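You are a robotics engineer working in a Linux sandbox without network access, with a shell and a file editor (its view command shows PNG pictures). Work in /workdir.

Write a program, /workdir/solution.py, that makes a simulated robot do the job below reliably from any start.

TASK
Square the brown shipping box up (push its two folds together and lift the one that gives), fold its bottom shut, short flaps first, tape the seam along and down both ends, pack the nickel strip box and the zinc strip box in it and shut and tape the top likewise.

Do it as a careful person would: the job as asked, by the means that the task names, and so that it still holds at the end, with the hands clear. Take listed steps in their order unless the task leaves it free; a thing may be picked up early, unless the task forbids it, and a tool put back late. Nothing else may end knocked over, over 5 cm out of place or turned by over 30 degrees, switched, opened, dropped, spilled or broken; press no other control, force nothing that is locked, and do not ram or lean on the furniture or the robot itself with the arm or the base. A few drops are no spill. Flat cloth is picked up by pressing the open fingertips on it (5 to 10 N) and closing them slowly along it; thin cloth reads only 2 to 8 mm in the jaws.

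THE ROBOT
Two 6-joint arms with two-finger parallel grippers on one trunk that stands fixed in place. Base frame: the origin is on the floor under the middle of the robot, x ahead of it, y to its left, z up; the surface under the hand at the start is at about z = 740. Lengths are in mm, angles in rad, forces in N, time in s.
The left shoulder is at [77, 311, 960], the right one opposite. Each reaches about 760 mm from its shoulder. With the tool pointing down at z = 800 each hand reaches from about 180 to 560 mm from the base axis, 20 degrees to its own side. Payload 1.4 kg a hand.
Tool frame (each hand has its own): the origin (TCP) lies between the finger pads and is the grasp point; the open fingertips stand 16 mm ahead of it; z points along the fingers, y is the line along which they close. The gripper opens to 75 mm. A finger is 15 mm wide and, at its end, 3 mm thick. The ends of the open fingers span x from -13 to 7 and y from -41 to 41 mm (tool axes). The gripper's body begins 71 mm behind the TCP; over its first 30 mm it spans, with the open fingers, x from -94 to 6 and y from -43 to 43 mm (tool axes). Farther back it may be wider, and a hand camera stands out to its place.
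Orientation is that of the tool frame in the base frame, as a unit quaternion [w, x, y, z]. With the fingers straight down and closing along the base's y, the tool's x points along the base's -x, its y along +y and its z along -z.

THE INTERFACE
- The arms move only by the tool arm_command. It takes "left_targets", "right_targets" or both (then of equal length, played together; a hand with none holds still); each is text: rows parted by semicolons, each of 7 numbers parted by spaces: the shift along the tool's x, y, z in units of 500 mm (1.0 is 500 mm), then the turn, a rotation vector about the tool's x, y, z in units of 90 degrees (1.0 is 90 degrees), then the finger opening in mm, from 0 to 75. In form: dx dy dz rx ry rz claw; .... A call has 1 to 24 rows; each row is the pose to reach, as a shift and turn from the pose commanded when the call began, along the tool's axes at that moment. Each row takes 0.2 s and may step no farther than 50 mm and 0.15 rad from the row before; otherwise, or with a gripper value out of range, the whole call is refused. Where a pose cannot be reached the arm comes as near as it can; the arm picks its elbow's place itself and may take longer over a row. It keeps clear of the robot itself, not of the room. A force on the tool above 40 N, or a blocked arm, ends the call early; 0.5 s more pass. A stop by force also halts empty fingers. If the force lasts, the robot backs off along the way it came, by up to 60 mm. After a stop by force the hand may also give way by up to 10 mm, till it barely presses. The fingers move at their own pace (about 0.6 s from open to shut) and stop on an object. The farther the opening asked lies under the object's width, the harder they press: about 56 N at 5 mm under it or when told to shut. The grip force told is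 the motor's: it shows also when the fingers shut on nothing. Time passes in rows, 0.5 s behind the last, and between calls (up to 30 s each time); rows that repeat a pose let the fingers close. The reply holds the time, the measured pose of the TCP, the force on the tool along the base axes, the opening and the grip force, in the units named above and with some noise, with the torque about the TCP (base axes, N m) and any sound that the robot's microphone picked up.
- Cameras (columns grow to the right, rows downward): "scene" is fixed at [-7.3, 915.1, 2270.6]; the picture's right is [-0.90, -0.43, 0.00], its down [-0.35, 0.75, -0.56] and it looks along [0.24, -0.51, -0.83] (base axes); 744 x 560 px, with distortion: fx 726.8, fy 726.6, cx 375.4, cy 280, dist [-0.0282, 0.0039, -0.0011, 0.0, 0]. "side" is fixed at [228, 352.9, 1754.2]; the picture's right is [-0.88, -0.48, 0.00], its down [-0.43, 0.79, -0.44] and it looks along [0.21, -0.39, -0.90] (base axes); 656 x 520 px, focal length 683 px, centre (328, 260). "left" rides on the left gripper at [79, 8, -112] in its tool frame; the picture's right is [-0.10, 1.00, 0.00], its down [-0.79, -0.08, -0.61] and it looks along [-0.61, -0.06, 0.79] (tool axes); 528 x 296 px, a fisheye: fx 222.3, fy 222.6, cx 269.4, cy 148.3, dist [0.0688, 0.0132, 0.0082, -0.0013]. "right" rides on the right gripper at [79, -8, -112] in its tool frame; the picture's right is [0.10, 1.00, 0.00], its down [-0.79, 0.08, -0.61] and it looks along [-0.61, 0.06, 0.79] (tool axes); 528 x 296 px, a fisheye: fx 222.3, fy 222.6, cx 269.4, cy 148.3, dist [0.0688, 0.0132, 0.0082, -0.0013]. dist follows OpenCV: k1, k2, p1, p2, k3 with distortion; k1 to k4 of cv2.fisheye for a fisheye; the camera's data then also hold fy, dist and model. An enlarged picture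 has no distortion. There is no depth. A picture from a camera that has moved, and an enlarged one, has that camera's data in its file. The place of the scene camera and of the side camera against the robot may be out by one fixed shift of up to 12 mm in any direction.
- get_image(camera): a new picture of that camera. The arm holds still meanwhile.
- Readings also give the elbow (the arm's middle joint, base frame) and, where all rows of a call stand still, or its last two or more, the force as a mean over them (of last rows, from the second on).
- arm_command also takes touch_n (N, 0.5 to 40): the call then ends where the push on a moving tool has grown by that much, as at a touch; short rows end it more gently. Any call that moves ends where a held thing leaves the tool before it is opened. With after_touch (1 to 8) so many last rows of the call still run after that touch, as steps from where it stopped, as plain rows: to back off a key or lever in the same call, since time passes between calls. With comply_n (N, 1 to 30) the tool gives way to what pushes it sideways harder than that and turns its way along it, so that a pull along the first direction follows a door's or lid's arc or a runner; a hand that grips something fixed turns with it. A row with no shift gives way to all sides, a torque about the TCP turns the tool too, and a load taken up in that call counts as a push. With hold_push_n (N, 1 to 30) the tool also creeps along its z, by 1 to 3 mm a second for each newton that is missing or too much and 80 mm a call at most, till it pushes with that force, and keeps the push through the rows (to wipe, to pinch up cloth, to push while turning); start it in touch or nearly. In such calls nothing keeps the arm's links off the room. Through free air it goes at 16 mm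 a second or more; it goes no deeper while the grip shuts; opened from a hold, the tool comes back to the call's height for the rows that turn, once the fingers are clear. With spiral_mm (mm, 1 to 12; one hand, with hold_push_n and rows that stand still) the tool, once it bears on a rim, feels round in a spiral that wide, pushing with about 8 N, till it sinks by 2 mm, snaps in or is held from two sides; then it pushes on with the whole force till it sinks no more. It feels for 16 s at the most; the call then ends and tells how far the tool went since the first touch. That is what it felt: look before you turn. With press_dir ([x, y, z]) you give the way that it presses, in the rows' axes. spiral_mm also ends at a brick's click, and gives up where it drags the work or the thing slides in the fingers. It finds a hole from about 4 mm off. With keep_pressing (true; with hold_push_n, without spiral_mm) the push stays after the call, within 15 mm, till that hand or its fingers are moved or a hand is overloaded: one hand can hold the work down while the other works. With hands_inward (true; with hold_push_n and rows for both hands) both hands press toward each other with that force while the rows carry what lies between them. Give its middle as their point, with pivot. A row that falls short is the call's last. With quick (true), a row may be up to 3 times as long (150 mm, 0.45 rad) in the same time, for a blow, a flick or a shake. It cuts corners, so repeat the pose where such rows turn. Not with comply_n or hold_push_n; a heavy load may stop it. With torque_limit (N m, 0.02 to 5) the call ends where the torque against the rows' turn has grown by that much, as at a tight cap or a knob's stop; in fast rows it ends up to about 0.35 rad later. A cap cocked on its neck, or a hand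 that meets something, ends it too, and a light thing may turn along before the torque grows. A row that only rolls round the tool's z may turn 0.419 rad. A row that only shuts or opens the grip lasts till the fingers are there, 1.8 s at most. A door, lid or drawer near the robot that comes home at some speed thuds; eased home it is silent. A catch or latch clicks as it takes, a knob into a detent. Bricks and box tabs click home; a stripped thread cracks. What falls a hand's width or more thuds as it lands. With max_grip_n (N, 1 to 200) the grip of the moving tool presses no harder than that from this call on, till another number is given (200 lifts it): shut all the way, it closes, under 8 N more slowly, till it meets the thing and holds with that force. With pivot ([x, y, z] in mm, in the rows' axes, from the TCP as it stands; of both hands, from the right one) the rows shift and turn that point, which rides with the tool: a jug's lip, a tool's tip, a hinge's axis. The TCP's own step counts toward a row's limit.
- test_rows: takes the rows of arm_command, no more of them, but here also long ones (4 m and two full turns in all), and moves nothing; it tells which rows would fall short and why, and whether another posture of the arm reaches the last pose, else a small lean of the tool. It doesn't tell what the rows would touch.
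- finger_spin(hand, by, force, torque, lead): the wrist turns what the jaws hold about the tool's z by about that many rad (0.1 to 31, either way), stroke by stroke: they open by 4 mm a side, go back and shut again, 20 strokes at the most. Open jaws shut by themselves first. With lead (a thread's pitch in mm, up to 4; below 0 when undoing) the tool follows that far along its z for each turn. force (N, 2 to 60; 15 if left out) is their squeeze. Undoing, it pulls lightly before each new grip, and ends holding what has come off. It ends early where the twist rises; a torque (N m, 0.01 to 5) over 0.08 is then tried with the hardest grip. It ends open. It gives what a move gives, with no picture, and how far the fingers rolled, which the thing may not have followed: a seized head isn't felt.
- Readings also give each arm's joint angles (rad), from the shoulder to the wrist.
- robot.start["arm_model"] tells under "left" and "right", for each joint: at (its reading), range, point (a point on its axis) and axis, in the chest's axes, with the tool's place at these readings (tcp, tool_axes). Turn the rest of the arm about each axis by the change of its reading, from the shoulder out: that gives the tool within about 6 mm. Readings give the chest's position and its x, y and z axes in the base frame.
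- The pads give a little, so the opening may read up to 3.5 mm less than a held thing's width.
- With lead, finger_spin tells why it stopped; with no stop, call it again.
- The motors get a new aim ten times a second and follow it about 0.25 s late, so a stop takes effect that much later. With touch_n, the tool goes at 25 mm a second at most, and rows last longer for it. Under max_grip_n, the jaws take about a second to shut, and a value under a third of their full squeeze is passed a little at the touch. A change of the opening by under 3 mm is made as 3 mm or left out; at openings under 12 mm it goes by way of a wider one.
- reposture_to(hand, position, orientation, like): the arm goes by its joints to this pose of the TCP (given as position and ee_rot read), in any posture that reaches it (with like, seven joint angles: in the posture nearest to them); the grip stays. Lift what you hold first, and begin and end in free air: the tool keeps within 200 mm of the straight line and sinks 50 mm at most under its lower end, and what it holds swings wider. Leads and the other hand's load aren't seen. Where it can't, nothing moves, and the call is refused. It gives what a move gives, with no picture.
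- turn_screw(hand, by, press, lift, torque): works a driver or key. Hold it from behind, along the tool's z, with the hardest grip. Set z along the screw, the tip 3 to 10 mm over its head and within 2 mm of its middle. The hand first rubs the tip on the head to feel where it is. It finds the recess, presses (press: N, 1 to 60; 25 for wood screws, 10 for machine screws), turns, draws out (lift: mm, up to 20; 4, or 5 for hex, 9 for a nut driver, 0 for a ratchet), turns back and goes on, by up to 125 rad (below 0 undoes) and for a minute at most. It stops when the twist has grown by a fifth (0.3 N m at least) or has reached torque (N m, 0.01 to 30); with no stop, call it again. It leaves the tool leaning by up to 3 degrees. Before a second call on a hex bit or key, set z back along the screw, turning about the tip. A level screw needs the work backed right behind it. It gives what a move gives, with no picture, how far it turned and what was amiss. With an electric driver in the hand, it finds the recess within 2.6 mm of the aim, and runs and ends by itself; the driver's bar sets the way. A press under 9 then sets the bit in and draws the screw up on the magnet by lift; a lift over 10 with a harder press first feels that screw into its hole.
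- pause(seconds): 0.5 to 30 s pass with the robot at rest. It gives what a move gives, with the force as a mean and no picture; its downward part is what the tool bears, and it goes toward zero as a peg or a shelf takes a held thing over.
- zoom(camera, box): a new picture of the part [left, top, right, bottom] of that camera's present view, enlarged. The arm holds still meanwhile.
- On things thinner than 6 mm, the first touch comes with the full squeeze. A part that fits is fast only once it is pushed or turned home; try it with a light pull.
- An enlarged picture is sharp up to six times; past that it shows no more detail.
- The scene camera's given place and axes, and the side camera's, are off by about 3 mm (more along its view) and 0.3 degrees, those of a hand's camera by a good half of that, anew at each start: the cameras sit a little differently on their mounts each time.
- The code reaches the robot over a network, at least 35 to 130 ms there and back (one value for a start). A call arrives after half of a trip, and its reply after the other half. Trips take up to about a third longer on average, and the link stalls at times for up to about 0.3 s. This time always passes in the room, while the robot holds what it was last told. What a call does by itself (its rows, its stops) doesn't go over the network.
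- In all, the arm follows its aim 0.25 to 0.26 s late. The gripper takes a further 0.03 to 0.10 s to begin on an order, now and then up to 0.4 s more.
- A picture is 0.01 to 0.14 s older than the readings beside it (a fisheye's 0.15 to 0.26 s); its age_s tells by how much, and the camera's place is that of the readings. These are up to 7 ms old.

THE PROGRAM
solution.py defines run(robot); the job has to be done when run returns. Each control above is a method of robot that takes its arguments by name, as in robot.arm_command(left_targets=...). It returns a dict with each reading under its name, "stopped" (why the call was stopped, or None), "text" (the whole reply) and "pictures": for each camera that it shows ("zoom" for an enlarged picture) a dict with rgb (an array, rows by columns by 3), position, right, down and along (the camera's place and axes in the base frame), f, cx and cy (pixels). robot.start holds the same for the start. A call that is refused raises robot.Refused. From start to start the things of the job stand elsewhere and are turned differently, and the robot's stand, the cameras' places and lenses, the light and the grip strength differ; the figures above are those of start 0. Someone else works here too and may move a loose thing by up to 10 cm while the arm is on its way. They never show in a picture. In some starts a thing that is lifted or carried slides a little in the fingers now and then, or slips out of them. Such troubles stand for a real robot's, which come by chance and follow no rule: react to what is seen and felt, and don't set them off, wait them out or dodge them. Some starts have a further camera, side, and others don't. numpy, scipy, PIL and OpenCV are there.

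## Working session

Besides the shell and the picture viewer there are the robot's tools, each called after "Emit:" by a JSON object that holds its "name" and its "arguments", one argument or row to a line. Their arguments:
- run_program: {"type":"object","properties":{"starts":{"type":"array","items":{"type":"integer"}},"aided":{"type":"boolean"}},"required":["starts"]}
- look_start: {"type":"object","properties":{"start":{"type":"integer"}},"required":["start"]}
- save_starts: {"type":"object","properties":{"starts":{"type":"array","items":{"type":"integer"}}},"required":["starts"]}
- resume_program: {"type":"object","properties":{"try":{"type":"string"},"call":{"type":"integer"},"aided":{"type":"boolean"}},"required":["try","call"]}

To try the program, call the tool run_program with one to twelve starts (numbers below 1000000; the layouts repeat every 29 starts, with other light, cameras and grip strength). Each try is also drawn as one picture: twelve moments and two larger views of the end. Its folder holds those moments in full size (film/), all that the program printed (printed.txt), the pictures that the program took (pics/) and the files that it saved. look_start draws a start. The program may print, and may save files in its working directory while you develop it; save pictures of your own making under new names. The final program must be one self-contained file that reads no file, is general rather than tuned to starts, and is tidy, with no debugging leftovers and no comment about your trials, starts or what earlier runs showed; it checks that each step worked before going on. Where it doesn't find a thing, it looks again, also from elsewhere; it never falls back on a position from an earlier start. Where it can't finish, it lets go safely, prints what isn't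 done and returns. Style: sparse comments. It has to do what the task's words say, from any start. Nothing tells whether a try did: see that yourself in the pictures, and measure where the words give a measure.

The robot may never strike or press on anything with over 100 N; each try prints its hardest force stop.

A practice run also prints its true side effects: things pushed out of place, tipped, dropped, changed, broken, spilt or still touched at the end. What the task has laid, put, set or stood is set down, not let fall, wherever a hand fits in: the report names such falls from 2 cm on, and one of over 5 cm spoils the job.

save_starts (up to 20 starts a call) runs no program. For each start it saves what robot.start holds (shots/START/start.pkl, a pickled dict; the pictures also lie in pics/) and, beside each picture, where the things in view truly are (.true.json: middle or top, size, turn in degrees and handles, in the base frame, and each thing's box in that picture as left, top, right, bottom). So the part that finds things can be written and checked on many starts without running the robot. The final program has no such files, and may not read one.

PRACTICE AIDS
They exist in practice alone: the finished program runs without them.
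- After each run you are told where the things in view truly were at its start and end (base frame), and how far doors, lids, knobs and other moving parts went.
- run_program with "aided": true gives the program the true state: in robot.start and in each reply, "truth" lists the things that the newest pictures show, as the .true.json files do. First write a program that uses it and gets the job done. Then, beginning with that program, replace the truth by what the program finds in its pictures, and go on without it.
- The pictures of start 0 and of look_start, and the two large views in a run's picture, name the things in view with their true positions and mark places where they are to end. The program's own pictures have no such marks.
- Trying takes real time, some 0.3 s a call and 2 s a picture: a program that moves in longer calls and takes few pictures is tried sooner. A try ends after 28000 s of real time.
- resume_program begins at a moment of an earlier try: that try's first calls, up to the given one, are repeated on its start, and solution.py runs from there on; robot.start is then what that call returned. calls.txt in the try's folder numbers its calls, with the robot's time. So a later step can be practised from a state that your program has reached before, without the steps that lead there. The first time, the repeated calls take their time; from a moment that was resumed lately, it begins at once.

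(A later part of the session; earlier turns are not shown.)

```bash
cd /workdir && ls && wc -l src/*.py dev/dbg.py && cat tools/sol.sh tools/mk.sh && cat src/a_geo.py src/b_arm.py
```

```text
dev
old
pics
runs
shots
solution.py
src
start0
tools
view
  119 src/a_geo.py
  316 src/b_arm.py
  225 src/c_see.py
   70 src/d_things.py
  165 src/e_look.py
  142 src/f_moves.py
   86 src/g_plan.py
  536 src/h_job.py
  140 dev/dbg.py
 1799 total
#!/bin/bash
# writes the dev stub: args of go()
cd /workdir; tools/mk.sh; printf 'import sys;sys.path.insert(0,"/workdir/dev")\nfrom dbg import *\ndef run(robot):\n    go(robot,%s)\n' "$1" > solution.py
#!/bin/bash
cd /workdir; cat src/*.py > dev/prog.py
"""Squares a flat shipping box, shuts and tapes its bottom, packs it, shuts and tapes its top."""
from functools import partial
from itertools import product

import cv2
import numpy as np
from scipy.optimize import minimize

X, Y, Z = np.eye(3)
DOWN = np.diag([-1.0, 1.0, -1.0])
TABLE = 740.0
rad, deg, norm = np.radians, np.degrees, np.linalg.norm


class Trouble(Exception):
    """A step did not have its effect."""


# ---------------------------------------------------------------- geometry

def vec(*values):
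    return np.array(values, float)


def unit(v):
    return v / norm(v)


def cross(a, b):
    return np.array([a[1] * b[2] - a[2] * b[1], a[2] * b[0] - a[0] * b[2], a[0] * b[1] - a[1] * b[0]])


def sin(degrees):
    return np.sin(rad(degrees))


def cos(degrees):
    return np.cos(rad(degrees))


def wrap(degrees, period=360):
    return (degrees + period / 2) % period - period / 2


def heading(v):
    return deg(np.arctan2(v[1], v[0]))


def rot(w):
    return cv2.Rodrigues(np.asarray(w, float))[0]


def rotvec(R):
    return cv2.Rodrigues(np.ascontiguousarray(R))[0].ravel()


def Rx(degrees):
    return rot(X * rad(degrees))


def Ry(degrees):
    return rot(Y * rad(degrees))


def Rz(degrees):
    return rot(Z * rad(degrees))


def from_quaternion(q):
    return rot(unit(vec(*q[1:]) + 1e-12) * 2 * np.arctan2(norm(q[1:]), q[0]))


def to_quaternion(R):
    w = rotvec(R) + 1e-12
    return np.r_[np.cos(norm(w) / 2), np.sin(norm(w) / 2) * unit(w)]


def aim(z, x_hint):
    z = unit(z)
    x = unit(x_hint - z * (x_hint @ z))
    return np.c_[x, cross(z, x), z]


def turn_about(axis, a, b):
    return np.arctan2(axis @ cross(a, b), a @ b - (a @ axis) * (b @ axis))


def block(centre, half, R=np.eye(3)):
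    """A cuboid as four rows: its centre and its three half edges."""
    return np.vstack([centre, (R * half).T])


def placed(blocks, R, p):
    blocks = np.asarray(blocks) @ R.T
    blocks[:, 0] += p
    return blocks


def corners(blocks):
    signs = np.array([(1, *s) for s in product((-1, 0, 1), repeat=3)], float)
    return (signs @ np.asarray(blocks)).reshape(-1, 3)


def distance(points, blocks):
    """Signed distance from each point to the nearest block."""
    half = norm(blocks[:, 1:], axis=2)
    local = (points[None] - blocks[:, :1]) @ (blocks[:, 1:] / half[..., None]).transpose(0, 2, 1)
    over = np.abs(local) - half[:, None]
    return (norm(np.maximum(over, 0), axis=2) + np.minimum(over.max(2), 0)).min(0)


def hits(origin, rays, blocks):
    inverse = np.linalg.inv(blocks[:, 1:])
    start = (origin - blocks[:, :1]) @ inverse
    step = rays @ inverse + 1e-12
    a, b = (-1 - start) / step, (1 - start) / step
    return (np.maximum(np.minimum(a, b).max(2), 0) < np.maximum(a, b).min(2)).any(0)


# ---------------------------------------------------------------- arms

JOINTS = [0, 1, 3, 4, 5, 6]
STIFFNESS = vec(80, 80, 80, 10, 10, 10)
FRICTION = rad(vec(0.35, 1.2, 1.2, 1.0, 0.9, 0.9))
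TIP = vec(0, 0, 15)
BLOCKED = 105  # a command farther than this from the tool would stop the arm


class Chain:
    def __init__(self, model, chest):
        self.home = vec(*model["at"])[JOINTS]
        self.low, self.high = np.array(model["range"])[JOINTS].T
        self.axes = np.array([unit(vec(*model["axis"][i])) for i in JOINTS])
        self.points = np.array(model["point"])[JOINTS] + chest
        self.p = vec(*model["tcp"]) + chest
        self.R = aim(vec(*model["tool_axes"][2]), vec(*model["tool_axes"][0]))
        self.wrist = self.points[5] + self.axes[5] * ((self.points[4] - self.points[5]) @ self.axes[5])

    def links(self, q):
        R, t, axes, points = np.eye(3), np.zeros(3), [], []
        for axis, point, angle in zip(self.axes, self.points, q - self.home):
            axes.append(R @ axis)
            points.append(R @ point + t)
            R = R @ rot(axis * angle)
            t = points[-1] - R @ point
        return R @ self.p + t, R @ self.R, np.array(axes), np.array(points)

    def pose(self, q):
        return self.links(q)[:2]

    def solve(self, p, R):
        """Joint angles for a pose, and how many degrees they keep from the nearest limit."""
        A, P, R = self.axes, self.points, R @ self.R.T
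        wrist = p + R @ (self.wrist - self.p) - P[0]
        base = turn_about(A[0], self.wrist - P[0], wrist)
        back = rot(-base * A[0])
        wrist, R = back @ wrist + P[0], back @ R
        side = np.arccos(np.clip(R @ A[5] @ A[1], -1, 1)) - np.arccos(A[5] @ A[1])
        side *= np.sign(A[4] @ cross(A[1], A[5]))
        pitch = turn_about(A[1], rot(side * A[4]) @ A[5], R @ A[5])
        roll = turn_about(A[5], self.R[:, 0], rot(-side * A[4]) @ rot(-pitch * A[1]) @ R @ self.R[:, 0])
        span = wrist - rot(pitch * A[1]) @ (self.wrist - P[3]) - P[1]
        upper, fore = P[2] - P[1], P[3] - P[2]
        bend = (span @ span - upper @ upper - fore @ fore) / (2 * norm(upper) * norm(fore))
        elbow = np.arccos(np.clip(bend, -1, 0.985)) - turn_about(A[1], upper, fore)
        shoulder = turn_about(A[1], upper + rot(elbow * A[1]) @ fore, span)
        q = self.home + [base, shoulder, elbow, pitch - shoulder - elbow, side, roll]
        q = rad(wrap(deg(q - (self.low + self.high) / 2))) + (self.low + self.high) / 2
        slack = min(deg(np.minimum(q - self.low, self.high - q).min()), (0.96 - bend) * 60)
        return np.clip(q, self.low, self.high), slack


class Goal:
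    """Where the tool point `at` is to be, and the force that it is to exert there."""

    def __init__(self, p, R, gap=None, force=(0, 0, 0), at=TIP):
        self.p, self.R, self.gap, self.force, self.at = vec(*p), R, gap, vec(*force), vec(*at)

    @property
    def tcp(self):
        return self.p - self.R @ self.at

    def but(self, shift=0, **changes):
        goal = Goal(**{**vars(self), **changes})
        goal.p = goal.p + shift
        return goal


def hand_parts(gap):
    """Convex pieces of a hand in its tool frame: two fingers, palm, camera and wrist."""
    finger = ((6, 15, 3), (-8, 15, 3), (6, -10, 11), (-32, -10, 11), (6, -32, 19), (-55, -32, 19), (-95, -52, 20),
              (6, -55, 24), (6, -20, 0), (-45, -20, 0), (6, -55, 0))
    wide = max(43, gap / 2 + 25)
    parts = [[(x, k * (gap / 2 + width), z) for x, z, width in finger] for k in (-1, 1)]
    parts += [list(product((-95, -45, 6), (-wide, 0, wide), (-56, -90))), list(product((35, 65, 100), (-22, 22), (-100, -138)))]
    parts += [[(-44 + 40 * cos(a), 40 * sin(a), z) for a in range(0, 360, 60) for z in (-110, -160, -205)]]
    return [np.array(part, float) for part in parts]


class Arm:
    """One arm. `error` holds its joint offsets and base shift; poses and goals are corrected by it."""

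    def __init__(self, name, reply):
        self.name, self.side = name, 1 if name == "left" else -1
        self.chain = Chain(reply["arm_model"][name], vec(*reply["chest position"]))
        self.error = np.zeros(9)
        self.unload()
        self.read(reply)
        self.resync()
        self.sent, self.adrift = self.chain.pose(self.joints), True

    def unload(self):
        self.mass, self.mass_at, self.held = 0.0, np.zeros(3), np.zeros((0, 3))

    def read(self, reply):
        self.joints = vec(*reply[self.name + "_joint angles"])[JOINTS]
        self.gap = reply[self.name + "_finger_gap"]

    def resync(self):
        gap = self.goal.gap if hasattr(self, "goal") else 75
        self.q, self.lead = self.joints + self.error[:6], np.zeros(6)
        self.goal = Goal(self.point(), self.pose()[1], gap)

    def pose(self, q=None):
        p, R = self.chain.pose(self.joints + self.error[:6] if q is None else q)
        return p + self.error[6:], R

    def point(self, at=TIP):
        p, R = self.pose()
        return p + R @ at

    def lag(self):
        return self.point(self.goal.at) - self.goal.p

    def solve(self, goal):
        return self.chain.solve(goal.tcp - self.error[6:], goal.R)

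    def parts(self, q, gap):
        p, R, _, joints = self.chain.links(q)
        limbs = [np.array([a + (b - a) * t + 40 * d for t in (0, 0.3, 0.6, 1) for d in (X, Y, Z, -Y, -Z)])
                 for a, b in (joints[[3, 2]], joints[[2, 1]])]
        return [part + self.error[6:] for part in [h @ R.T + p for h in hand_parts(gap) + [self.held]] + limbs]

    def body(self, q, gap):
        return np.vstack(self.parts(q, gap)[:-1])

    def fold(self, q):
        """The room between the hand's camera and the upper arm."""
        p, R, _, (_, shoulder, elbow, *_) = self.chain.links(q)
        points, along = hand_parts(0)[3] @ R.T + p - shoulder, unit(elbow - shoulder)
        return norm(points - np.outer(np.clip(points @ along, 0, norm(elbow - shoulder)), along), axis=1).min() - 30

    def command(self, goal):
        """The pose to send so that the soft joints come to rest at the goal."""
        q = self.solve(goal)[0]
        self.lead = np.clip(self.lead + (q - self.q) / 0.004, -1, 1)
        self.q, self.goal = q, goal
        p, R, axes, points = self.chain.links(q)
        torque = np.cross(axes, p + R @ goal.at - points) @ goal.force
        torque += np.cross(axes, p + R @ self.mass_at - points) @ Z * 9.81 * self.mass
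        give = self.lead * FRICTION + torque / 1000 / STIFFNESS
        q = q - self.error[:6] + give / max(1, norm(give @ np.cross(axes, p - points)) / BLOCKED)
        return self.chain.pose(np.clip(q, self.chain.low + 0.005, self.chain.high - 0.005))

    def push(self):
        """The force at the tool point, from how far it is held off its goal."""
        p, R, axes, points = self.chain.links(self.q)
        J = np.cross(axes, p + R @ self.goal.at - points)
        return self.goal.force - np.linalg.solve(J.T @ (J / STIFFNESS[:, None]) / 1000, self.lag())


def between(p0, R0, p1, R1, t):
    return p0 + (p1 - p0) * t, rot(rotvec(R1 @ R0.T) * t) @ R0


def pieces(*ratios):
    return max(1, int(np.ceil(max(ratios) - 1e-6)))


def worst(margins):
    return -4 * np.log(np.exp(-np.clip(np.hstack(margins), -1000, 45) / 4).sum())


def best_of(options, margins):
    return max(options, key=lambda option: worst(margins(option)))


def optimum(options, steps, margins):
    """The best that a local search finds from the three best options."""
    def cost(x):
        return -worst(margins(vec(*x)))

    results = [minimize(cost, x, method="Nelder-Mead", options={"maxfev": 120, "initial_simplex": np.vstack([x, x + np.diag(steps)])})
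               for x in sorted(options, key=cost)[:3]]
    return min(results, key=lambda result: result.fun).x


class Arms:
    def __init__(self, robot):
        self.robot = robot
        self.left, self.right = Arm("left", robot.start), Arm("right", robot.start)
        self.both = (self.left, self.right)
        self.sounds = ""
        self.obstacles = {"shelf": [block((20, 0, 868), (152, 490, 40)), block((0, 0, 1200), (55, 55, 310))],
                          "table": [block((400, 0, TABLE - 100), (900, 1200, 100))]}

    def call(self, control, **arguments):
        reply = getattr(self.robot, control)(**arguments)
        if "left_position" in reply:
            for arm in self.both:
                arm.read(reply)
        self.sounds += str(reply.get("heard") or "")
        return reply

    def wait(self, seconds):
        for _ in range(pieces(seconds / 30)):
            self.call("pause", seconds=seconds / pieces(seconds / 30))

    def move(self, paths, step=30, turn=0.1, hold=1):
        """Leads each arm's tool through its goals, in step with the other."""
        paths = {arm: [path] if isinstance(path, Goal) else path for arm, path in paths.items()}
        rows = {arm: [] for arm in paths}
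        for i in range(max(map(len, paths.values()))):
            legs = {}
            for arm, path in paths.items():
                b, a = path[min(i, len(path) - 1)], arm.goal
                legs[arm] = a.but(p=a.tcp + a.R @ b.at), b.but(gap=a.gap if b.gap is None else b.gap)
            n = max(pieces(norm(b.p - a.p) / step, norm(rotvec(b.R @ a.R.T)) / turn, norm(b.force - a.force) / 2.5)
                    for a, b in legs.values())
            for t in np.arange(1, n + 1) / n:
                poses = {}
                for arm, (a, b) in legs.items():
                    goal = Goal(*between(a.p, a.R, b.p, b.R, t), b.gap, a.force + (b.force - a.force) * t, b.at)
                    poses[arm] = (*(rows[arm][-1][:2] if rows[arm] else arm.sent), *arm.command(goal))
                m = max(pieces(norm(p1 - p0) / 48, norm(rotvec(R1 @ R0.T)) / 0.145) for p0, R0, p1, R1 in poses.values())
                for arm in paths:
                    rows[arm] += [(*between(*poses[arm], (j + 1) / m), arm.goal.gap) for j in range(m)]
        self.send({arm: r + r[-1:] * hold for arm, r in rows.items()})

    def send(self, rows):
        count = max(map(len, rows.values()))
        size = pieces(count / pieces(count / 24))
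        for i in range(0, count, size):
            targets = {}
            for arm, part in rows.items():
                p0, R0 = arm.sent
                lines = [np.r_[R0.T @ (p - p0) / 500, rotvec(R0.T @ R) / (np.pi / 2), gap] for p, R, gap in part[i:i + size]]
                targets[arm.name + "_targets"] = "; ".join(" ".join("%.5f" % v for v in line) for line in lines)
                arm.sent = part[i:i + size][-1][:2]
            reply = self.call("arm_command", **targets)
            for arm in rows:
                arm.adrift |= any(key.startswith(arm.name) and "reach" in key for key in reply)
                if reply["stopped"]:
                    arm.sent, arm.adrift = arm.chain.pose(arm.joints), True
                    arm.resync()
            if reply["stopped"]:
                raise Trouble("a move was stopped: %s" % reply["stopped"])

    def firm_up(self, *arms):
        """Adds the level force that the tools lack to stand at their goals."""
        self.move({arm: arm.goal.but(force=np.r_[np.clip(arm.push()[:2], -6, 6), arm.goal.force[2]]) for arm in arms}, hold=2)

    def grip(self, arm, gap):
        self.move({arm: arm.goal.but(gap=gap)}, hold=4)

    def anchor(self, arm):
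        """Makes the commanded pose exactly known; for use in free air."""
        p, R = arm.chain.pose(arm.joints)
        try:
            self.call("reposture_to", hand=arm.name, position=p.tolist(), orientation=to_quaternion(R).tolist(),
                      like=np.insert(arm.joints, 2, 0).tolist())
        except self.robot.Refused:
            return
        arm.resync()
        arm.sent, arm.adrift = (p, R), False

    def clearance(self, arm, postures, gap=None, ignore=()):
        gap = max(arm.gap, arm.goal.gap) if gap is None else gap
        points = np.vstack([arm.body(q, gap) for q in postures])
        room = distance(points, np.vstack([b for name, b in self.obstacles.items() if name not in ignore]))
        if "arm" not in ignore:
            other = self.right if arm is self.left else self.left
            room = np.minimum(room, norm(points[:, None] - other.body(other.q, other.gap), axis=2).min(1) - 30)
        return np.minimum(room.reshape(len(postures), -1).min(1), [arm.fold(q) for q in postures])

    def margins(self, arm, goals, ignore=(), held=None):
        """How far the goals keep from joint limits and from obstacles, both in about millimetres."""
        postures, slacks = zip(*map(arm.solve, goals))
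        before, arm.held = arm.held, arm.held if held is None else held
        room = self.clearance(arm, postures, max(goal.gap or 0 for goal in goals), ignore)
        arm.held = before
        return np.r_[2 * np.array(slacks), room]

    def eased(self, arm, goal):
        """The goal, with the hand leaning towards its shoulder as far as it must to get there."""
        axis = unit(cross(goal.p - arm.chain.points[0], Z))
        return max((goal.but(R=rot(axis * rad(a)) @ goal.R) for a in range(31)), key=lambda g: min(arm.solve(g)[1], 3))

    def home(self, arm):
        return Goal((290, 330 * arm.side, 1000), Ry(-15) @ DOWN)

    def travel(self, arm, goal, hold=1):
        """Goes to a goal by the joints, over or round what is in the way."""
        def detours(g):
            away = unit(arm.chain.points[0] * (1, 1, 0) - g.p * (1, 1, 0))
            shifts = (70 * Z, -70 * g.R[:, 2], 150 * Z + 30 * away, 60 * Z + 90 * away, 230 * Z + 70 * away)
            return [[]] + [[q] for q, slack in (arm.solve(g.but(s)) for s in shifts) if slack > -12]

        def steps(route):
            return [a + (b - a) * t for a, b in zip(route, route[1:])
                    for n in [pieces(np.abs(b - a).max() / 0.09)] for t in np.arange(1, n + 1) / n]

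        if arm.adrift:
            self.anchor(arm)
        end, home = arm.solve(goal)[0], arm.solve(self.home(arm))[0]
        gap = max(arm.gap, arm.goal.gap if goal.gap is None else goal.gap)
        routes = [[arm.q, *a, *m, *b, end] for m in ([], [home]) for a in detours(arm.goal) for b in detours(goal)]
        routes.sort(key=lambda route: np.abs(np.diff(route, axis=0)).max(1).sum() + 0.05 * len(route))
        near = np.minimum(self.clearance(arm, [arm.q, end], gap), 25) - 2
        best, best_room = None, -np.inf
        for path in map(steps, routes):
            rise = 3 * np.arange(len(path))
            room = (self.clearance(arm, path, gap) - np.minimum(22, np.minimum(near[0] + rise, near[1] + rise[::-1]))).min()
            if room > best_room:
                best, best_room = path, room
            if room >= 0:
                break
        way = [Goal(*arm.pose(q), goal.gap, at=(0, 0, 0)) for q in best[:-1]]
        self.move({arm: way + [goal]}, step=48, turn=0.145, hold=hold)

    def park(self, *arms):
        for arm in arms or self.both:
            self.travel(arm, self.home(arm))
```

```bash
cd /workdir && cat src/f_moves.py src/g_plan.py
```

```text
# ---------------------------------------------------------------- the hands' ways, each in the frame of its work

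def from_local(x, p, height=TABLE):
    return Rz(x[2]) @ p + (x[0], x[1], height)


def to_local(x, p, height=TABLE):
    return Rz(-x[2]) @ (p - (x[0], x[1], height))


def framed(x, goals, height=TABLE):
    """Goals given about the place x = (x, y, turn), in the base frame."""
    if not isinstance(goals, Goal):
        return [framed(x, goal, height) for goal in goals]
    return goals.but(p=from_local(x, goals.p, height), R=Rz(x[2]) @ goals.R, force=Rz(x[2]) @ goals.force)


def backstop(y, z, force=(0, 0, 0)):
    return Goal((0, y, z), Rx(-35) @ DOWN, 0, force, (0, -2.5, 16))


def lifter(y, z, gap=7, force=(0, 0, 0)):
    return Goal((0, y, z), Rx(38) @ DOWN, gap, force, (0, gap / 2 + 2.5, 16))


def rising_wall(shear, push=0):
    """The lifting fingers on the wall that rises, a little under its fold."""
    under, slope = np.clip((shear - 20) * 0.4, 0, 18), max(shear, 69)
    p = 135 * vec(-cos(shear), sin(shear)) - under * vec(-cos(slope), sin(slope)) - min(3, under / 3) * vec(sin(shear), cos(shear))
    return lifter(p[0] - 100, p[1] + 2, force=push * Y)


def on_fold(shear, press=0, radius=135):
    return lifter(-100 - radius * cos(shear), 2 + radius * sin(shear), force=-press * Z)


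def flap_fingers(dip):
    return aim(vec(cos(dip), 0, -sin(dip)), -Y)


def hook(tilt, dip, depth, gap, shift=(0, 0, 0)):
    """The lower finger under the upper long flap of the lying box, as that tilts about its far end."""
    p = vec(115.5, -15, 0) + Ry(tilt) @ vec(-231, 0, 143) + shift
    return Goal(p, flap_fingers(dip), gap, at=(0, gap / 2, 16 - depth))


HOOKING = [hook(0, 60, 0, 75, (-20, 0, 70)), hook(0, 55, 15, 75, (-15, 0, 0)), hook(0, 40, 48, 75, (-4, 0, -3)),
           *(hook(tilt, 40 - tilt, 50, gap) for tilt, gap in ((5, 60), (10, 45), (15, 28), (20, 12)))]


def raising(start, end):
    """From the hooked box at `start` until it stands at `end`, whose x lies along the short walls."""
    first = vec(*(start[:2] + Rz(start[2])[:2, 0] * 31), start[2])
    goals = []
    for tilt, lift in [(20, 12), *((tilt, 15) for tilt in range(30, 91, 10)), (90, -1)]:
        p = Ry(tilt) @ vec(-115.5, -15, 71.5) + Z * (lift + 73 * cos(tilt) + 115.5 * sin(tilt))
        goals.append(framed(first + (end - first) * (tilt - 20) / 70, Goal(p, flap_fingers(tilt), 0, at=(0, 0, -34))))
    return goals + [goals[-1].but(65 * Z, gap=40, R=Rz(30) @ Ry(-14) @ Rz(-30) @ goals[-1].R)]


def on_flap(side, half, radius, angle, lean, force=0, back=0, pitch=0):
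    """A fingertip on the flap that is hinged `half` to that side, folded in by `angle`."""
    out = Y * side
    along, normal = Z * cos(angle) - out * sin(angle), out * cos(angle) + Z * sin(angle)
    R = Rx(-side * lean) @ Ry(-pitch) @ DOWN
    return Goal(out * half - X * back + along * radius + normal * 3, R, 0, -force * normal, (0, 0, 14))


def on_short(side, *pose):
    return on_flap(side, 102, *pose, back=35).but(-4 * Z)


def on_long(side, radius, angle, force=0):
    return on_flap(side, 72, radius, angle, 45, force, pitch=10)


def holding(x, y, z, press=0):
    """The left fingertip on the shut flaps, leaning far out of the gun's way."""
    return Goal((x, y, z + 2), Rx(-55) @ DOWN, 0, -press * Z, (0, -2.5, 15))


def pinching(side, x, z, half, squeeze=0):
    return Goal((x, side * half, z), Rx(-side * 45) @ Ry(-10) @ DOWN, 0, -side * squeeze * Y, (0, -side * 2.5, 15))


def on_strip(x, turn, pitch=0, along=0, height=TABLE):
    return framed((x[0], x[1], x[2] + turn), Goal((along, 0, 31), Ry(-pitch) @ DOWN, 75, at=(0, 0, 0)), height)


def on_handle(lean):
    return Goal(ROLLER + (-195, 33.5, -6), Ry(-lean) @ DOWN, 75, at=(0, 0, 0))


HALF_RUN, BEND = 99.0, 17.0
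CORNER = HALF_RUN + np.pi / 2 * BEND


def track(way):
    """The roller's middle, the normal into the box and the tangent, `way` from mid-seam towards -x."""
    turn = np.sign(way) * np.clip((abs(way) - HALF_RUN) / BEND, 0, np.pi / 2)
    normal, tangent = vec(np.sin(turn), 0, -np.cos(turn)), vec(-np.cos(turn), 0, -np.sin(turn))
    beyond = np.sign(way) * max(abs(way) - CORNER, 0)
    return vec(-np.clip(way, -HALF_RUN, HALF_RUN), 0, -3) - BEND * normal + beyond * tangent, normal, tangent


def way_of(p):
    along, up = abs(p[0]) - HALF_RUN, p[2] + 3
    if along <= 0 and up > -4:
        return -p[0]
    return -np.sign(p[0]) * (CORNER - up if up <= 0 else HALF_RUN + BEND * np.arctan2(along, up))


def gun_turn(slope):
    """The gun's axes with its handle raised by `slope` from the way it goes."""
    return np.c_[vec(cos(slope), 0, -sin(slope)), vec(sin(slope), 0, cos(slope)), -Y]


def taping(grip, way, out=0, steer=0, slope=None):
    """The hand that holds the gun by `grip`, with the roller on its track or `out` from it."""
    p, normal, _ = track(way)
    slope = slope or np.interp(way, [-CORNER - 45, -CORNER, -90, 0, 95], [79, 73, 68, 54, 40])
    return Goal(p - out * normal, rot(-normal * rad(steer)) @ gun_turn(slope) @ grip.R, 0, at=roller_in(grip))


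def roller_in(grip):
    return grip.R.T @ (ROLLER - grip.p)


def slid(grip, x):
    """The grip after the held thing has shifted by x[:3] and turned by x[3:] degrees about it."""
    R = rot(-rad(x[3:]))
    return grip.but(p=grip.p - R @ x[:3], R=R @ grip.R)


def carried(blocks, grip, p, R):
    return placed(blocks, R @ grip.R.T, p - R @ grip.R.T @ grip.p)


def in_hand(blocks, grip):
    return (corners(blocks) - grip.tcp) @ grip.R


# ---------------------------------------------------------------- choosing where to work

STRIPS = ("nickel", "zinc")
MOVABLE = ("arm", "box", *STRIPS)


def lengthwise(x):
    """The same place, with x along the long walls and away from the robot."""
    return vec(x[0], x[1], wrap(x[2], 180))


def crosswise(x):
    """The same place, with x along the short walls and away from the robot."""
    return vec(x[0], x[1], wrap(x[2] - 90, 180))


def sweep(start, end, pivot=(0, 0), count=6):
    """Places from one to another, turning about a pivot; the shift is done before the turn is."""
    a, b = (x[:2] + Rz(x[2])[:2, :2] @ pivot for x in (start, end))
    turns = np.linspace(start[2], end[2], count + 1)
    return [vec(*(a + (b - a) * min(1, 1.5 * i / count) - Rz(turn)[:2, :2] @ pivot), turn) for i, turn in enumerate(turns)]


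class Planner(Watcher):
    def room(self, blocks, ignore=MOVABLE):
        others = [b for name, b in self.obstacles.items() if name not in ("table", *ignore)]
        return distance(corners(blocks), np.vstack(others)).min()

    def support(self, x, half):
        """How far a rectangle at this place keeps inside the table's edges."""
        points = corners(on_table([block((0, 0, 0), (*half, 0))], x))[:, :2]
        return np.r_[points.min(0) - self.bounds[0], self.bounds[1] - points.max(0)].min()

    def short_flap_margins(self, x, end):
        frame, poses = crosswise(x), ((95, -35, 35), (60, 30, 35), (52, 130, 22))
        return [self.room(standing_box(x, end)) - 15, self.support(x, (102, 72)) + 5,
                *(self.margins(arm, framed(frame, [on_short(arm.side, *p) for p in poses], RIM[end]), MOVABLE) for arm in self.both)]

    def squaring_margins(self, x):
        flat, end = x[:3], vec(x[3], x[4], x[2])
        return [self.room(lying_box(flat)) - 10, self.support(flat, (70, 130)), 45 - abs(x[2]), 90 - norm(end - flat) / 2,
                self.support(flat + (0, 200, 0), (1, 1)) + 30,
                self.margins(self.left, framed(flat, [backstop(112, 3), backstop(112, 50)]), ("table", *MOVABLE)),
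                self.margins(self.right, framed(flat, [lifter(-251, 3), on_fold(90), on_fold(138)]), ("table", *MOVABLE)),
                self.margins(self.right, framed(flat, HOOKING[:3]) + raising(flat, end)[::3], MOVABLE),
                *self.short_flap_margins(end + (0, 0, 90), "bottom")]

    def sealing_margins(self, x, end):
        """x: the box's place, the hand's lean on the gun, and how far the tape goes down the ends."""
        grip, last = on_handle(x[3]), CORNER + x[4]
        rolling = [taping(grip, -last, 8), taping(grip, -CORNER), taping(grip, -90), taping(grip, CORNER + 10, 8),
                   *(taping(grip, way, 0, steer) for way in (90, last) for steer in (-2, 2))]
        margins = [self.support(x, (102, 72)) + (5 if end == "bottom" else 35), (x[4] - 32) * 3, 45 - abs(x[3] - 20) * 1.3,
                   self.margins(self.right, framed(x, rolling, RIM[end]), ("table", "gun", *MOVABLE), in_hand(GUN, grip)),
                   self.margins(self.left, framed(x, [holding(-70, -9, 50), holding(0, 50, 0)], RIM[end]), MOVABLE)]
        for arm in self.both:
            goals = [on_long(arm.side, 95, -35), on_long(arm.side, 50, 90)]
            goals += [pinching(arm.side, -8, z, 80) for z in (-82, 35)] if end == "bottom" else []
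            margins.append(self.margins(arm, framed(x, goals, RIM[end]), MOVABLE))
        return margins

    def gun_margins(self, x, lean):
        goal = framed(x, on_handle(lean))
        goals = [goal.but(shift) for shift in (0, -35 * goal.R[:, 2], -75 * goal.R[:, 2], 60 * Z, 120 * Z)]
        return self.margins(self.right, goals, ("table", "gun", *MOVABLE))

    def plan_sites(self):
        near = max(self.bounds[0, 0] + 95, 365)
        x = optimum([(near, y, 0, near - 15, y / 2 - 50) for y in range(-180, 121, 30)], (15, 20, 8, 15, 20), self.squaring_margins)
        self.sites = {"flat": x[:3], "bottom flaps": vec(x[3], x[4], x[2] + 90)}
        self.sites["top flaps"] = optimum([(near - 15, y, 90) for y in range(-120, 81, 40)], (15, 20, 8),
                                          lambda x: self.short_flap_margins(x, "top") + [60 - abs(x[2] - 90) * 2])
        far = min(self.leaflet[0] - 160, 430)
        for end in RIM:
            options = [(far, y, turn, 22 - turn / 2, 38) for y, turn in ((-180, 0), (-140, 0), (-120, 10), (-90, 15), (-60, 20), (0, 20), (60, 23))]
            self.sites[end] = optimum(options, (-15, 20, 6, 6, -3), lambda x: self.sealing_margins(x, end))
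        self.sites["landing"] = vec(max(self.bounds[0, 0] + 125, 385), self.sites["bottom"][1] / 2, 0)

    def work_area(self):
        """Everything that the box and the hands near the table will pass over."""
        flat = self.sites["flat"]
        area = [on_table([block((0, -70, 0), (116, 172, 60))], x) for x in sweep(self.places["box"][:3], flat, (0, -70))]
        area.append(on_table([block((45, 150, 0), (60, 50, 60))], flat))
        return np.vstack(area + [on_table(disc((0, 0, 0), 130, 60), x) for x in map(self.sites.get, ("bottom flaps", "bottom", "landing"))])
```

```bash
cd /workdir && sed -n 1,290p src/h_job.py
```

```text
# ---------------------------------------------------------------- the job

STRIP_MASS, GUN_MASS = 0.15, 0.5
PRESS, HOLD = 7.5, 13  # on the gun's roller, and on the flaps beside it
STRIP_GAP, GUN_GAP, CARD_GAP = (45, 57), (15, 28), (0.5, 8)
OFF_CENTRE = -30  # of the grip on a strip box, so that the palm fits between the walls


def apart(a, b):
    return norm(a[:2] - b[:2]), abs(wrap(a[2] - b[2], 180))


class Job(Planner):
    gun_home = None

    def find_lying(self, *shears):
        return self.find_box(lying_box, [np.r_[self.places["box"][:3], shear] for shear in shears], (15, 15, 6, 0.3 if shears == (2.3,) else 8))

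    def find_standing(self, end, *flaps):
        """flaps: the likely pairs of angles of the short and the long flaps."""
        guesses = [np.r_[self.places["box"][:3], 90, long, short, long, short] for short, long in flaps or [(0, 0)]]
        return self.find_box(partial(standing_box, end=end), guesses, (15, 15, 6, 3, 8, 8, 8, 8))

    def attempt(self, step, *arguments, arms=None, tries=3):
        """Does a step, backing off and beginning it anew when it goes wrong."""
        for _ in range(tries - 1):
            try:
                return step(*arguments)
            except Trouble as trouble:
                self.log("retry", trouble)
                self.retreat(*(arms or self.both))
        return step(*arguments)

    def retreat(self, *arms):
        for arm in arms:
            arm.resync()
            if arm.goal.p[2] < 960:
                self.move({arm: arm.goal.but(30 * Z - 35 * arm.goal.R[:, 2])}, step=15)

    def check_grip(self, arm, least, most):
        if not least < arm.gap < most:
            arm.unload()
            raise Trouble("the %s hand does not hold what it should" % arm.name)

    def set_down(self, arm, goal, least, most, gap=75):
        self.move({arm: goal.but(20 * Z, gap=0)}, step=12, hold=2)
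        self.firm_up(arm)
        self.move({arm: goal.but(-5 * Z, gap=0, force=arm.goal.force)}, step=8, hold=2)
        self.log("down", arm.lag(), arm.goal.force)
        self.check_grip(arm, least, most)
        arm.unload()
        self.move({arm: arm.goal.but()})
        self.grip(arm, gap)

    def strip_margins(self, name, x, *grip):
        goals = [on_strip(x, *grip).but(lift * Z) for lift in (0, 35, 70)]
        return np.r_[self.margins(self.left, goals, ("arm", "table", "box", name)) + 15,
                     self.margins(self.left, goals, {"arm", *self.obstacles} - {"shelf"})[len(goals):] + 7]

    def take_strip(self, name, pitches=(0,), along=0):
        """Picks a strip box up; returns the hand's pitch on it."""
        arm, x = self.left, self.find_loose(name)
        turn, pitch = best_of(product((0, 180), pitches), lambda o: [self.strip_margins(name, x, *o, along), 40 - abs(o[1]) / 2])
        self.travel(arm, on_strip(x, turn, pitch, along).but(65 * Z), hold=2)
        fit = self.fit_loose(name, [self.look(arm)], x)
        if not fit.good or norm(fit.x[:2] - x[:2]) > 12:
            raise Trouble("the %s strip box has been moved" % name)
        goal = on_strip(fit.x, turn, pitch, along)
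        self.move({arm: [goal.but(30 * Z), goal]}, step=15)
        self.grip(arm, 0)
        self.check_grip(arm, *STRIP_GAP)
        arm.mass, arm.held = STRIP_MASS, in_hand(STRIP, on_strip((0, 0, 0), 0, pitch, along, 0))
        del self.obstacles[name]
        self.move({arm: arm.goal.but(50 * Z)}, step=15)
        self.check_grip(arm, *STRIP_GAP)
        return pitch

    def stow(self, name, area):
        """Moves a strip box out of the work area, to where the left hand can take it from straight above."""
        def room(spot):
            blocks = on_table(STRIP, spot)
            return [distance(corners(blocks), area).min() + 15, self.room(blocks, ("arm", "box", "shelf", name)) - 15,
                    self.support(spot, (50, 26)) + 10]

        def reach(spot, *grip):
            return max(self.strip_margins(name, spot, turn, *grip).min() for turn in (0, 180))

        spots = [vec(*spot) for spot in product(range(210, 600, 25), np.arange(self.bounds[1, 1] - 40, -60, -25), (0, 90))]
        spots = sorted(spots, key=lambda spot: -worst(room(spot)))[:60]
        pitch = self.take_strip(name, (0, 10, -10, 20, -18, 30))
        spot = best_of(spots, lambda spot: [*room(spot), reach(spot, pitch), reach(spot, 0, OFF_CENTRE)])
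        goal = on_strip(spot, best_of((0, 180), lambda turn: self.strip_margins(name, spot, turn, pitch)), pitch)
        self.log("stow", name, spot, pitch, room(spot), reach(spot, pitch), reach(spot, 0, OFF_CENTRE))
        self.travel(self.left, goal.but(55 * Z, gap=0))
        self.set_down(self.left, goal, *STRIP_GAP)
        self.note(name, spot)
        self.move({self.left: self.left.goal.but(70 * Z, force=0 * Z)})

    def within_reach(self, name):
        return max(self.strip_margins(name, self.places[name], turn, 0, OFF_CENTRE).min() for turn in (0, 180)) > 22

    def clear_table(self):
        area = self.work_area()
        for name in sorted(STRIPS, key=lambda name: -self.places[name][1]):
            if distance(corners(on_table(STRIP, self.places[name])), area).min() < 8 or not self.within_reach(name):
                self.attempt(self.stow, name, area)

    def drag(self, x):
        """Slides and turns the flat box to its site under two fingertips."""
        site = self.sites["flat"]
        places = sweep(x[:3], vec(*site[:2], x[2] + np.clip(wrap(site[2] - x[2]), -100, 100)), (0, -70))

        def way(arm, slant, lean, pitch):
            spot = Rz(slant - (places[0][2] + places[-1][2]) / 2) @ Y * 100 * arm.side + (0, -70, 7)
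            return [Goal(from_local(place, spot), Rx(-arm.side * lean) @ Ry(-pitch) @ DOWN, 0, -4 * Z) for place in places]

        def margins(arm, *option):
            return np.r_[self.margins(arm, way(arm, *option)[::3], ("arm", "table", "box")), 35 - abs(option[0]) / 4]

        slants = {slant: {arm: best_of(product([slant], (15, 30), (0, 15, 30)), lambda o: margins(arm, *o)) for arm in self.both}
                  for slant in (0, 20, -20)}
        choice = best_of(slants.values(), lambda options: [margins(arm, *options[arm]) for arm in self.both])
        ways = {arm: way(arm, *choice[arm]) for arm in self.both}
        self.log("drag", list(choice.values()), [margins(arm, *choice[arm]).min() for arm in self.both])
        self.meet({arm: goals[0].but(60 * Z, force=0 * Z) for arm, goals in ways.items()})
        self.move({arm: [goals[0].but(force=0 * Z), goals[0]] for arm, goals in ways.items()}, step=15, hold=2)
        self.move(ways, step=12, hold=2)
        self.firm_up(*self.both)
        self.log("dragged", *[arm.lag() for arm in self.both], *[arm.goal.force for arm in self.both])
        self.move({arm: [arm.goal.but(force=0 * Z), arm.goal.but(60 * Z, force=0 * Z)] for arm in self.both})

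    def meet(self, goals):
        """Brings the hands to where a step on the box begins, and sees that the box is still there."""
        for arm, goal in goals.items():
            self.travel(arm, goal, hold=2)
        self.confirm_box(*self.both)

    def place_flat(self):
        def margin(x):
            return worst(self.squaring_margins(np.r_[x[:3], self.sites["bottom flaps"][:2]]))

        for _ in range(5):
            x = self.find_lying(2.3)
            if margin(x) > min(margin(self.sites["flat"]) - 8, 15) and apart(x, self.sites["flat"])[0] < 50:
                self.sites["flat"] = x[:3]
                self.clear_table()
                return x
            self.clear_table()
            self.park(self.left)
            self.drag(x)
            self.places["box"] = self.sites["flat"]
        raise Trouble("the flat box does not follow the fingers")

    def pop(self, x):
        """Pushes the two folds together and lifts the one that gives; returns where the box is then."""
        left, right = self.both
        self.meet({left: framed(x, backstop(111, 50)), right: framed(x, lifter(-251, 50, 0))})

        def go(a=None, b=None, **options):
            self.move({arm: framed(x, goals) for arm, goals in ((left, a), (right, b)) if goals}, **options)

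        def local(arm):
            return to_local(x, arm.point(arm.goal.at))

        go(backstop(111, 3, (0, 0, -2)), lifter(-251, 3, 0, (0, 0, -2)), step=15, hold=2)
        floor, stop = local(right)[2], local(left)[1]
        go(b=[lifter(-249, floor + 5, 0), lifter(-216, floor + 4, 0)], step=5)
        fold = local(right)[1]
        go(b=lifter(fold - 6, 16, 0))
        self.grip(right, 7)
        go(b=lifter(fold - 2, 5, force=(0, 0, -2)), step=5, hold=2)
        go(backstop(111, 3, (0, -6, -2)), lifter(fold, 5, force=(0, 8, 0)))
        go(b=lifter(fold, 33, force=(0, 8, 0)), step=5)
        go(backstop(111, 3, (0, -18, -2)), lifter(fold, 33, force=(0, 18, -1.8)), hold=2)
        self.log("pop", floor, stop, fold, local(left), local(right))
        if local(right)[1] > fold + 20 or local(right)[2] < 20:
            raise Trouble("the fold did not rise")
        x = np.r_[x[:2] + Rz(x[2])[:2, 1] * (fold + 235), x[2]]
        go(framed((0, -fold - 235, 0), backstop(111, 3, (0, -4, -2)), 0), rising_wall(20, 4), step=8)
        return x

    def raise_wall(self, x, shear):
        """With the left fingertip behind the box, takes the wall past upright so that it springs back square."""
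        left, right = self.both
        self.move({right: framed(x, [rising_wall(angle) for angle in range(int(shear) + 5, 91, 5)])})
        self.move({left: [left.goal.but(Rz(x[2]) @ shift, force=0 * Z) for shift in (vec(0, 25, 35), vec(0, 130, 130))]})
        self.move({right: framed(x, on_fold(90, 4))}, hold=2)
        self.move({right: framed(x, [on_fold(a, 4) if a < 112 else on_fold(a, 0, 132) for a in range(95, 141, 5)])}, hold=3)
        self.wait(5)
        self.move({right: framed(x, [*(on_fold(a) for a in range(135, 109, -5)), on_fold(100, 0, 160), on_fold(90, 0, 190)])})

    def trim_square(self, x):
        """Rocks the box by its upper fold until it stands square."""
        goal = 90 + np.clip((90 - x[3]) * 1.2, -25, 25)
        self.meet({self.right: framed(x, on_fold(x[3], 0, 175))})
        self.move({self.right: framed(x, [on_fold(x[3], 0, 150), on_fold(x[3], 4)])}, step=8, hold=2)
        self.move({self.right: framed(x, [on_fold(a, 4) for a in np.linspace(x[3], goal, 6)])}, step=8, hold=4)
        self.move({self.right: framed(x, [on_fold((goal + 90) / 2, 0, 150), on_fold(90, 0, 190)])}, step=8)

    def square_up(self):
        x = self.pop(self.places["box"])
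        self.raise_wall(x, 20)
        self.places["box"] = x
        for _ in range(5):
            x = self.find_lying(90)
            if abs(x[3] - 90) < 2.5:
                return
            self.trim_square(x)
        raise Trouble("the box does not stay square")

    def stand_up(self):
        arm, x, site = self.right, self.places["box"], self.sites["bottom flaps"]
        self.meet({arm: framed(x, HOOKING[0])})
        self.move({arm: framed(x, HOOKING[1:3])}, step=15)
        self.move({arm: framed(x, HOOKING[3:])}, step=10)
        self.grip(arm, 0)
        self.check_grip(arm, *CARD_GAP)
        *carry, down, away = raising(x[:3], crosswise(site))
        self.move({arm: carry}, step=20)
        self.move({arm: down}, step=5, hold=2)
        self.grip(arm, 40)
        self.move({arm: away})
        self.places["box"] = site

    def shift_box(self, x, site, end):
        """Takes the standing box by a long flap and turns it to a site."""
        def way(option):
            arm, side, facing_, turn, pitch = option
            grip = Goal((0, 72 * side, 25), Rz(facing_) @ Ry(-pitch) @ DOWN, 50, at=(0, 0, 0))
            return [framed(place, grip, RIM[end]) for place in sweep(x[:3], vec(site[0], site[1], turn))]

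        def margins(option):
            goals = way(option)
            return [self.margins(option[0], goals[::2] + [goals[0].but(70 * Z), goals[-1].but(70 * Z)], MOVABLE),
                    60 - abs(option[3] - x[2]) / 4 - abs(option[4]) / 2]

        nearest = x[2] + wrap(site[2] - x[2], 180)
        turns = {nearest, nearest - 180 * np.sign(nearest - x[2])} if abs(nearest - x[2]) > 60 else {nearest}
        option = best_of(product(self.both, (-1, 1), (0, 180), turns, (0, 15, 30, -12)), margins)
        self.log("shift", option[0].name, option[1:], np.min(margins(option)[0]))
        arm, goals = option[0], way(option)
        self.meet({arm: goals[0].but(70 * Z)})
        self.move({arm: goals[0]}, step=20, hold=2)
        self.grip(arm, 0)
        self.check_grip(arm, *CARD_GAP)
        self.move({arm: [goal.but(10 * Z, gap=0) for goal in goals] + [goals[-1].but(-Z, gap=0)]}, step=15, hold=2)
        self.grip(arm, 40)
        self.move({arm: arm.goal.but(70 * Z)})

    def place_standing(self, end, name, margins, *flaps):
        """Looks at the box, and moves it to the named site unless the work can be done where it stands."""
        site = self.sites[name]
        enough = min(worst(margins(site, end)) - 6, 14)
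        for _ in range(4):
            x = self.find_standing(end, *flaps)
            margin = worst(margins(np.r_[x[:2], site[2] + wrap(x[2] - site[2], 180), site[3:]], end))
            self.log("place", name, site, margin, enough)
            if margin > enough and apart(x, site)[0] < 40 or np.less(apart(x, site), (5, 2)).all():
                return x
            self.shift_box(x, site, end)
            self.places["box"] = site
        raise Trouble("the box does not follow the hand")

    def fold_short(self, end):
        """Bends both short flaps far in, so that they spring back no farther than to nearly shut."""
        frame = crosswise(self.place_standing(end, end + " flaps", self.short_flap_margins))

        def go(poses, **options):
            self.move({arm: framed(frame, [on_short(arm.side, *p) for p in poses], RIM[end]) for arm in self.both}, **options)

        self.meet({arm: framed(frame, on_short(arm.side, 95, -35, 35), RIM[end]) for arm in self.both})
        go([(66, -25, 35), (62, -10, 35)], step=15)
        go([(60, 0, 35), (60, 15, 35, 2), (60, 30, 35, 3), (60, 45, 35, 3.5), (60, 60, 35, 4)], step=8)
        go([(56, 75, 30, 4), (56, 90, 30, 4), (52, 105, 22, 5), (52, 123, 22, 5), (52, 140, 22, 5)], step=8)
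        self.log("short", *[to_local(frame, arm.point(), RIM[end]) for arm in self.both])
        self.wait(60)
        go([(52, angle, 25) for angle in (120, 100, 80, 60, 30)] + [(100, 0, 25)], step=15)

    def fold_long(self, end):
        """Shuts the long flaps and leaves the left fingertip holding both; returns the place of the seam."""
        left, right = self.both
        x, height = lengthwise(self.place_standing(end, end, self.sealing_margins, (78, 0))), RIM[end]

        def go(poses, **options):
            self.move({arm: framed(x, [on_long(arm.side, *p) for p in poses], height) for arm in self.both}, **options)

        def tips():
            return vec(*(to_local(x, arm.point(), height)[1] for arm in self.both))

        self.meet({arm: framed(x, on_long(arm.side, 95, -35), height) for arm in self.both})
```

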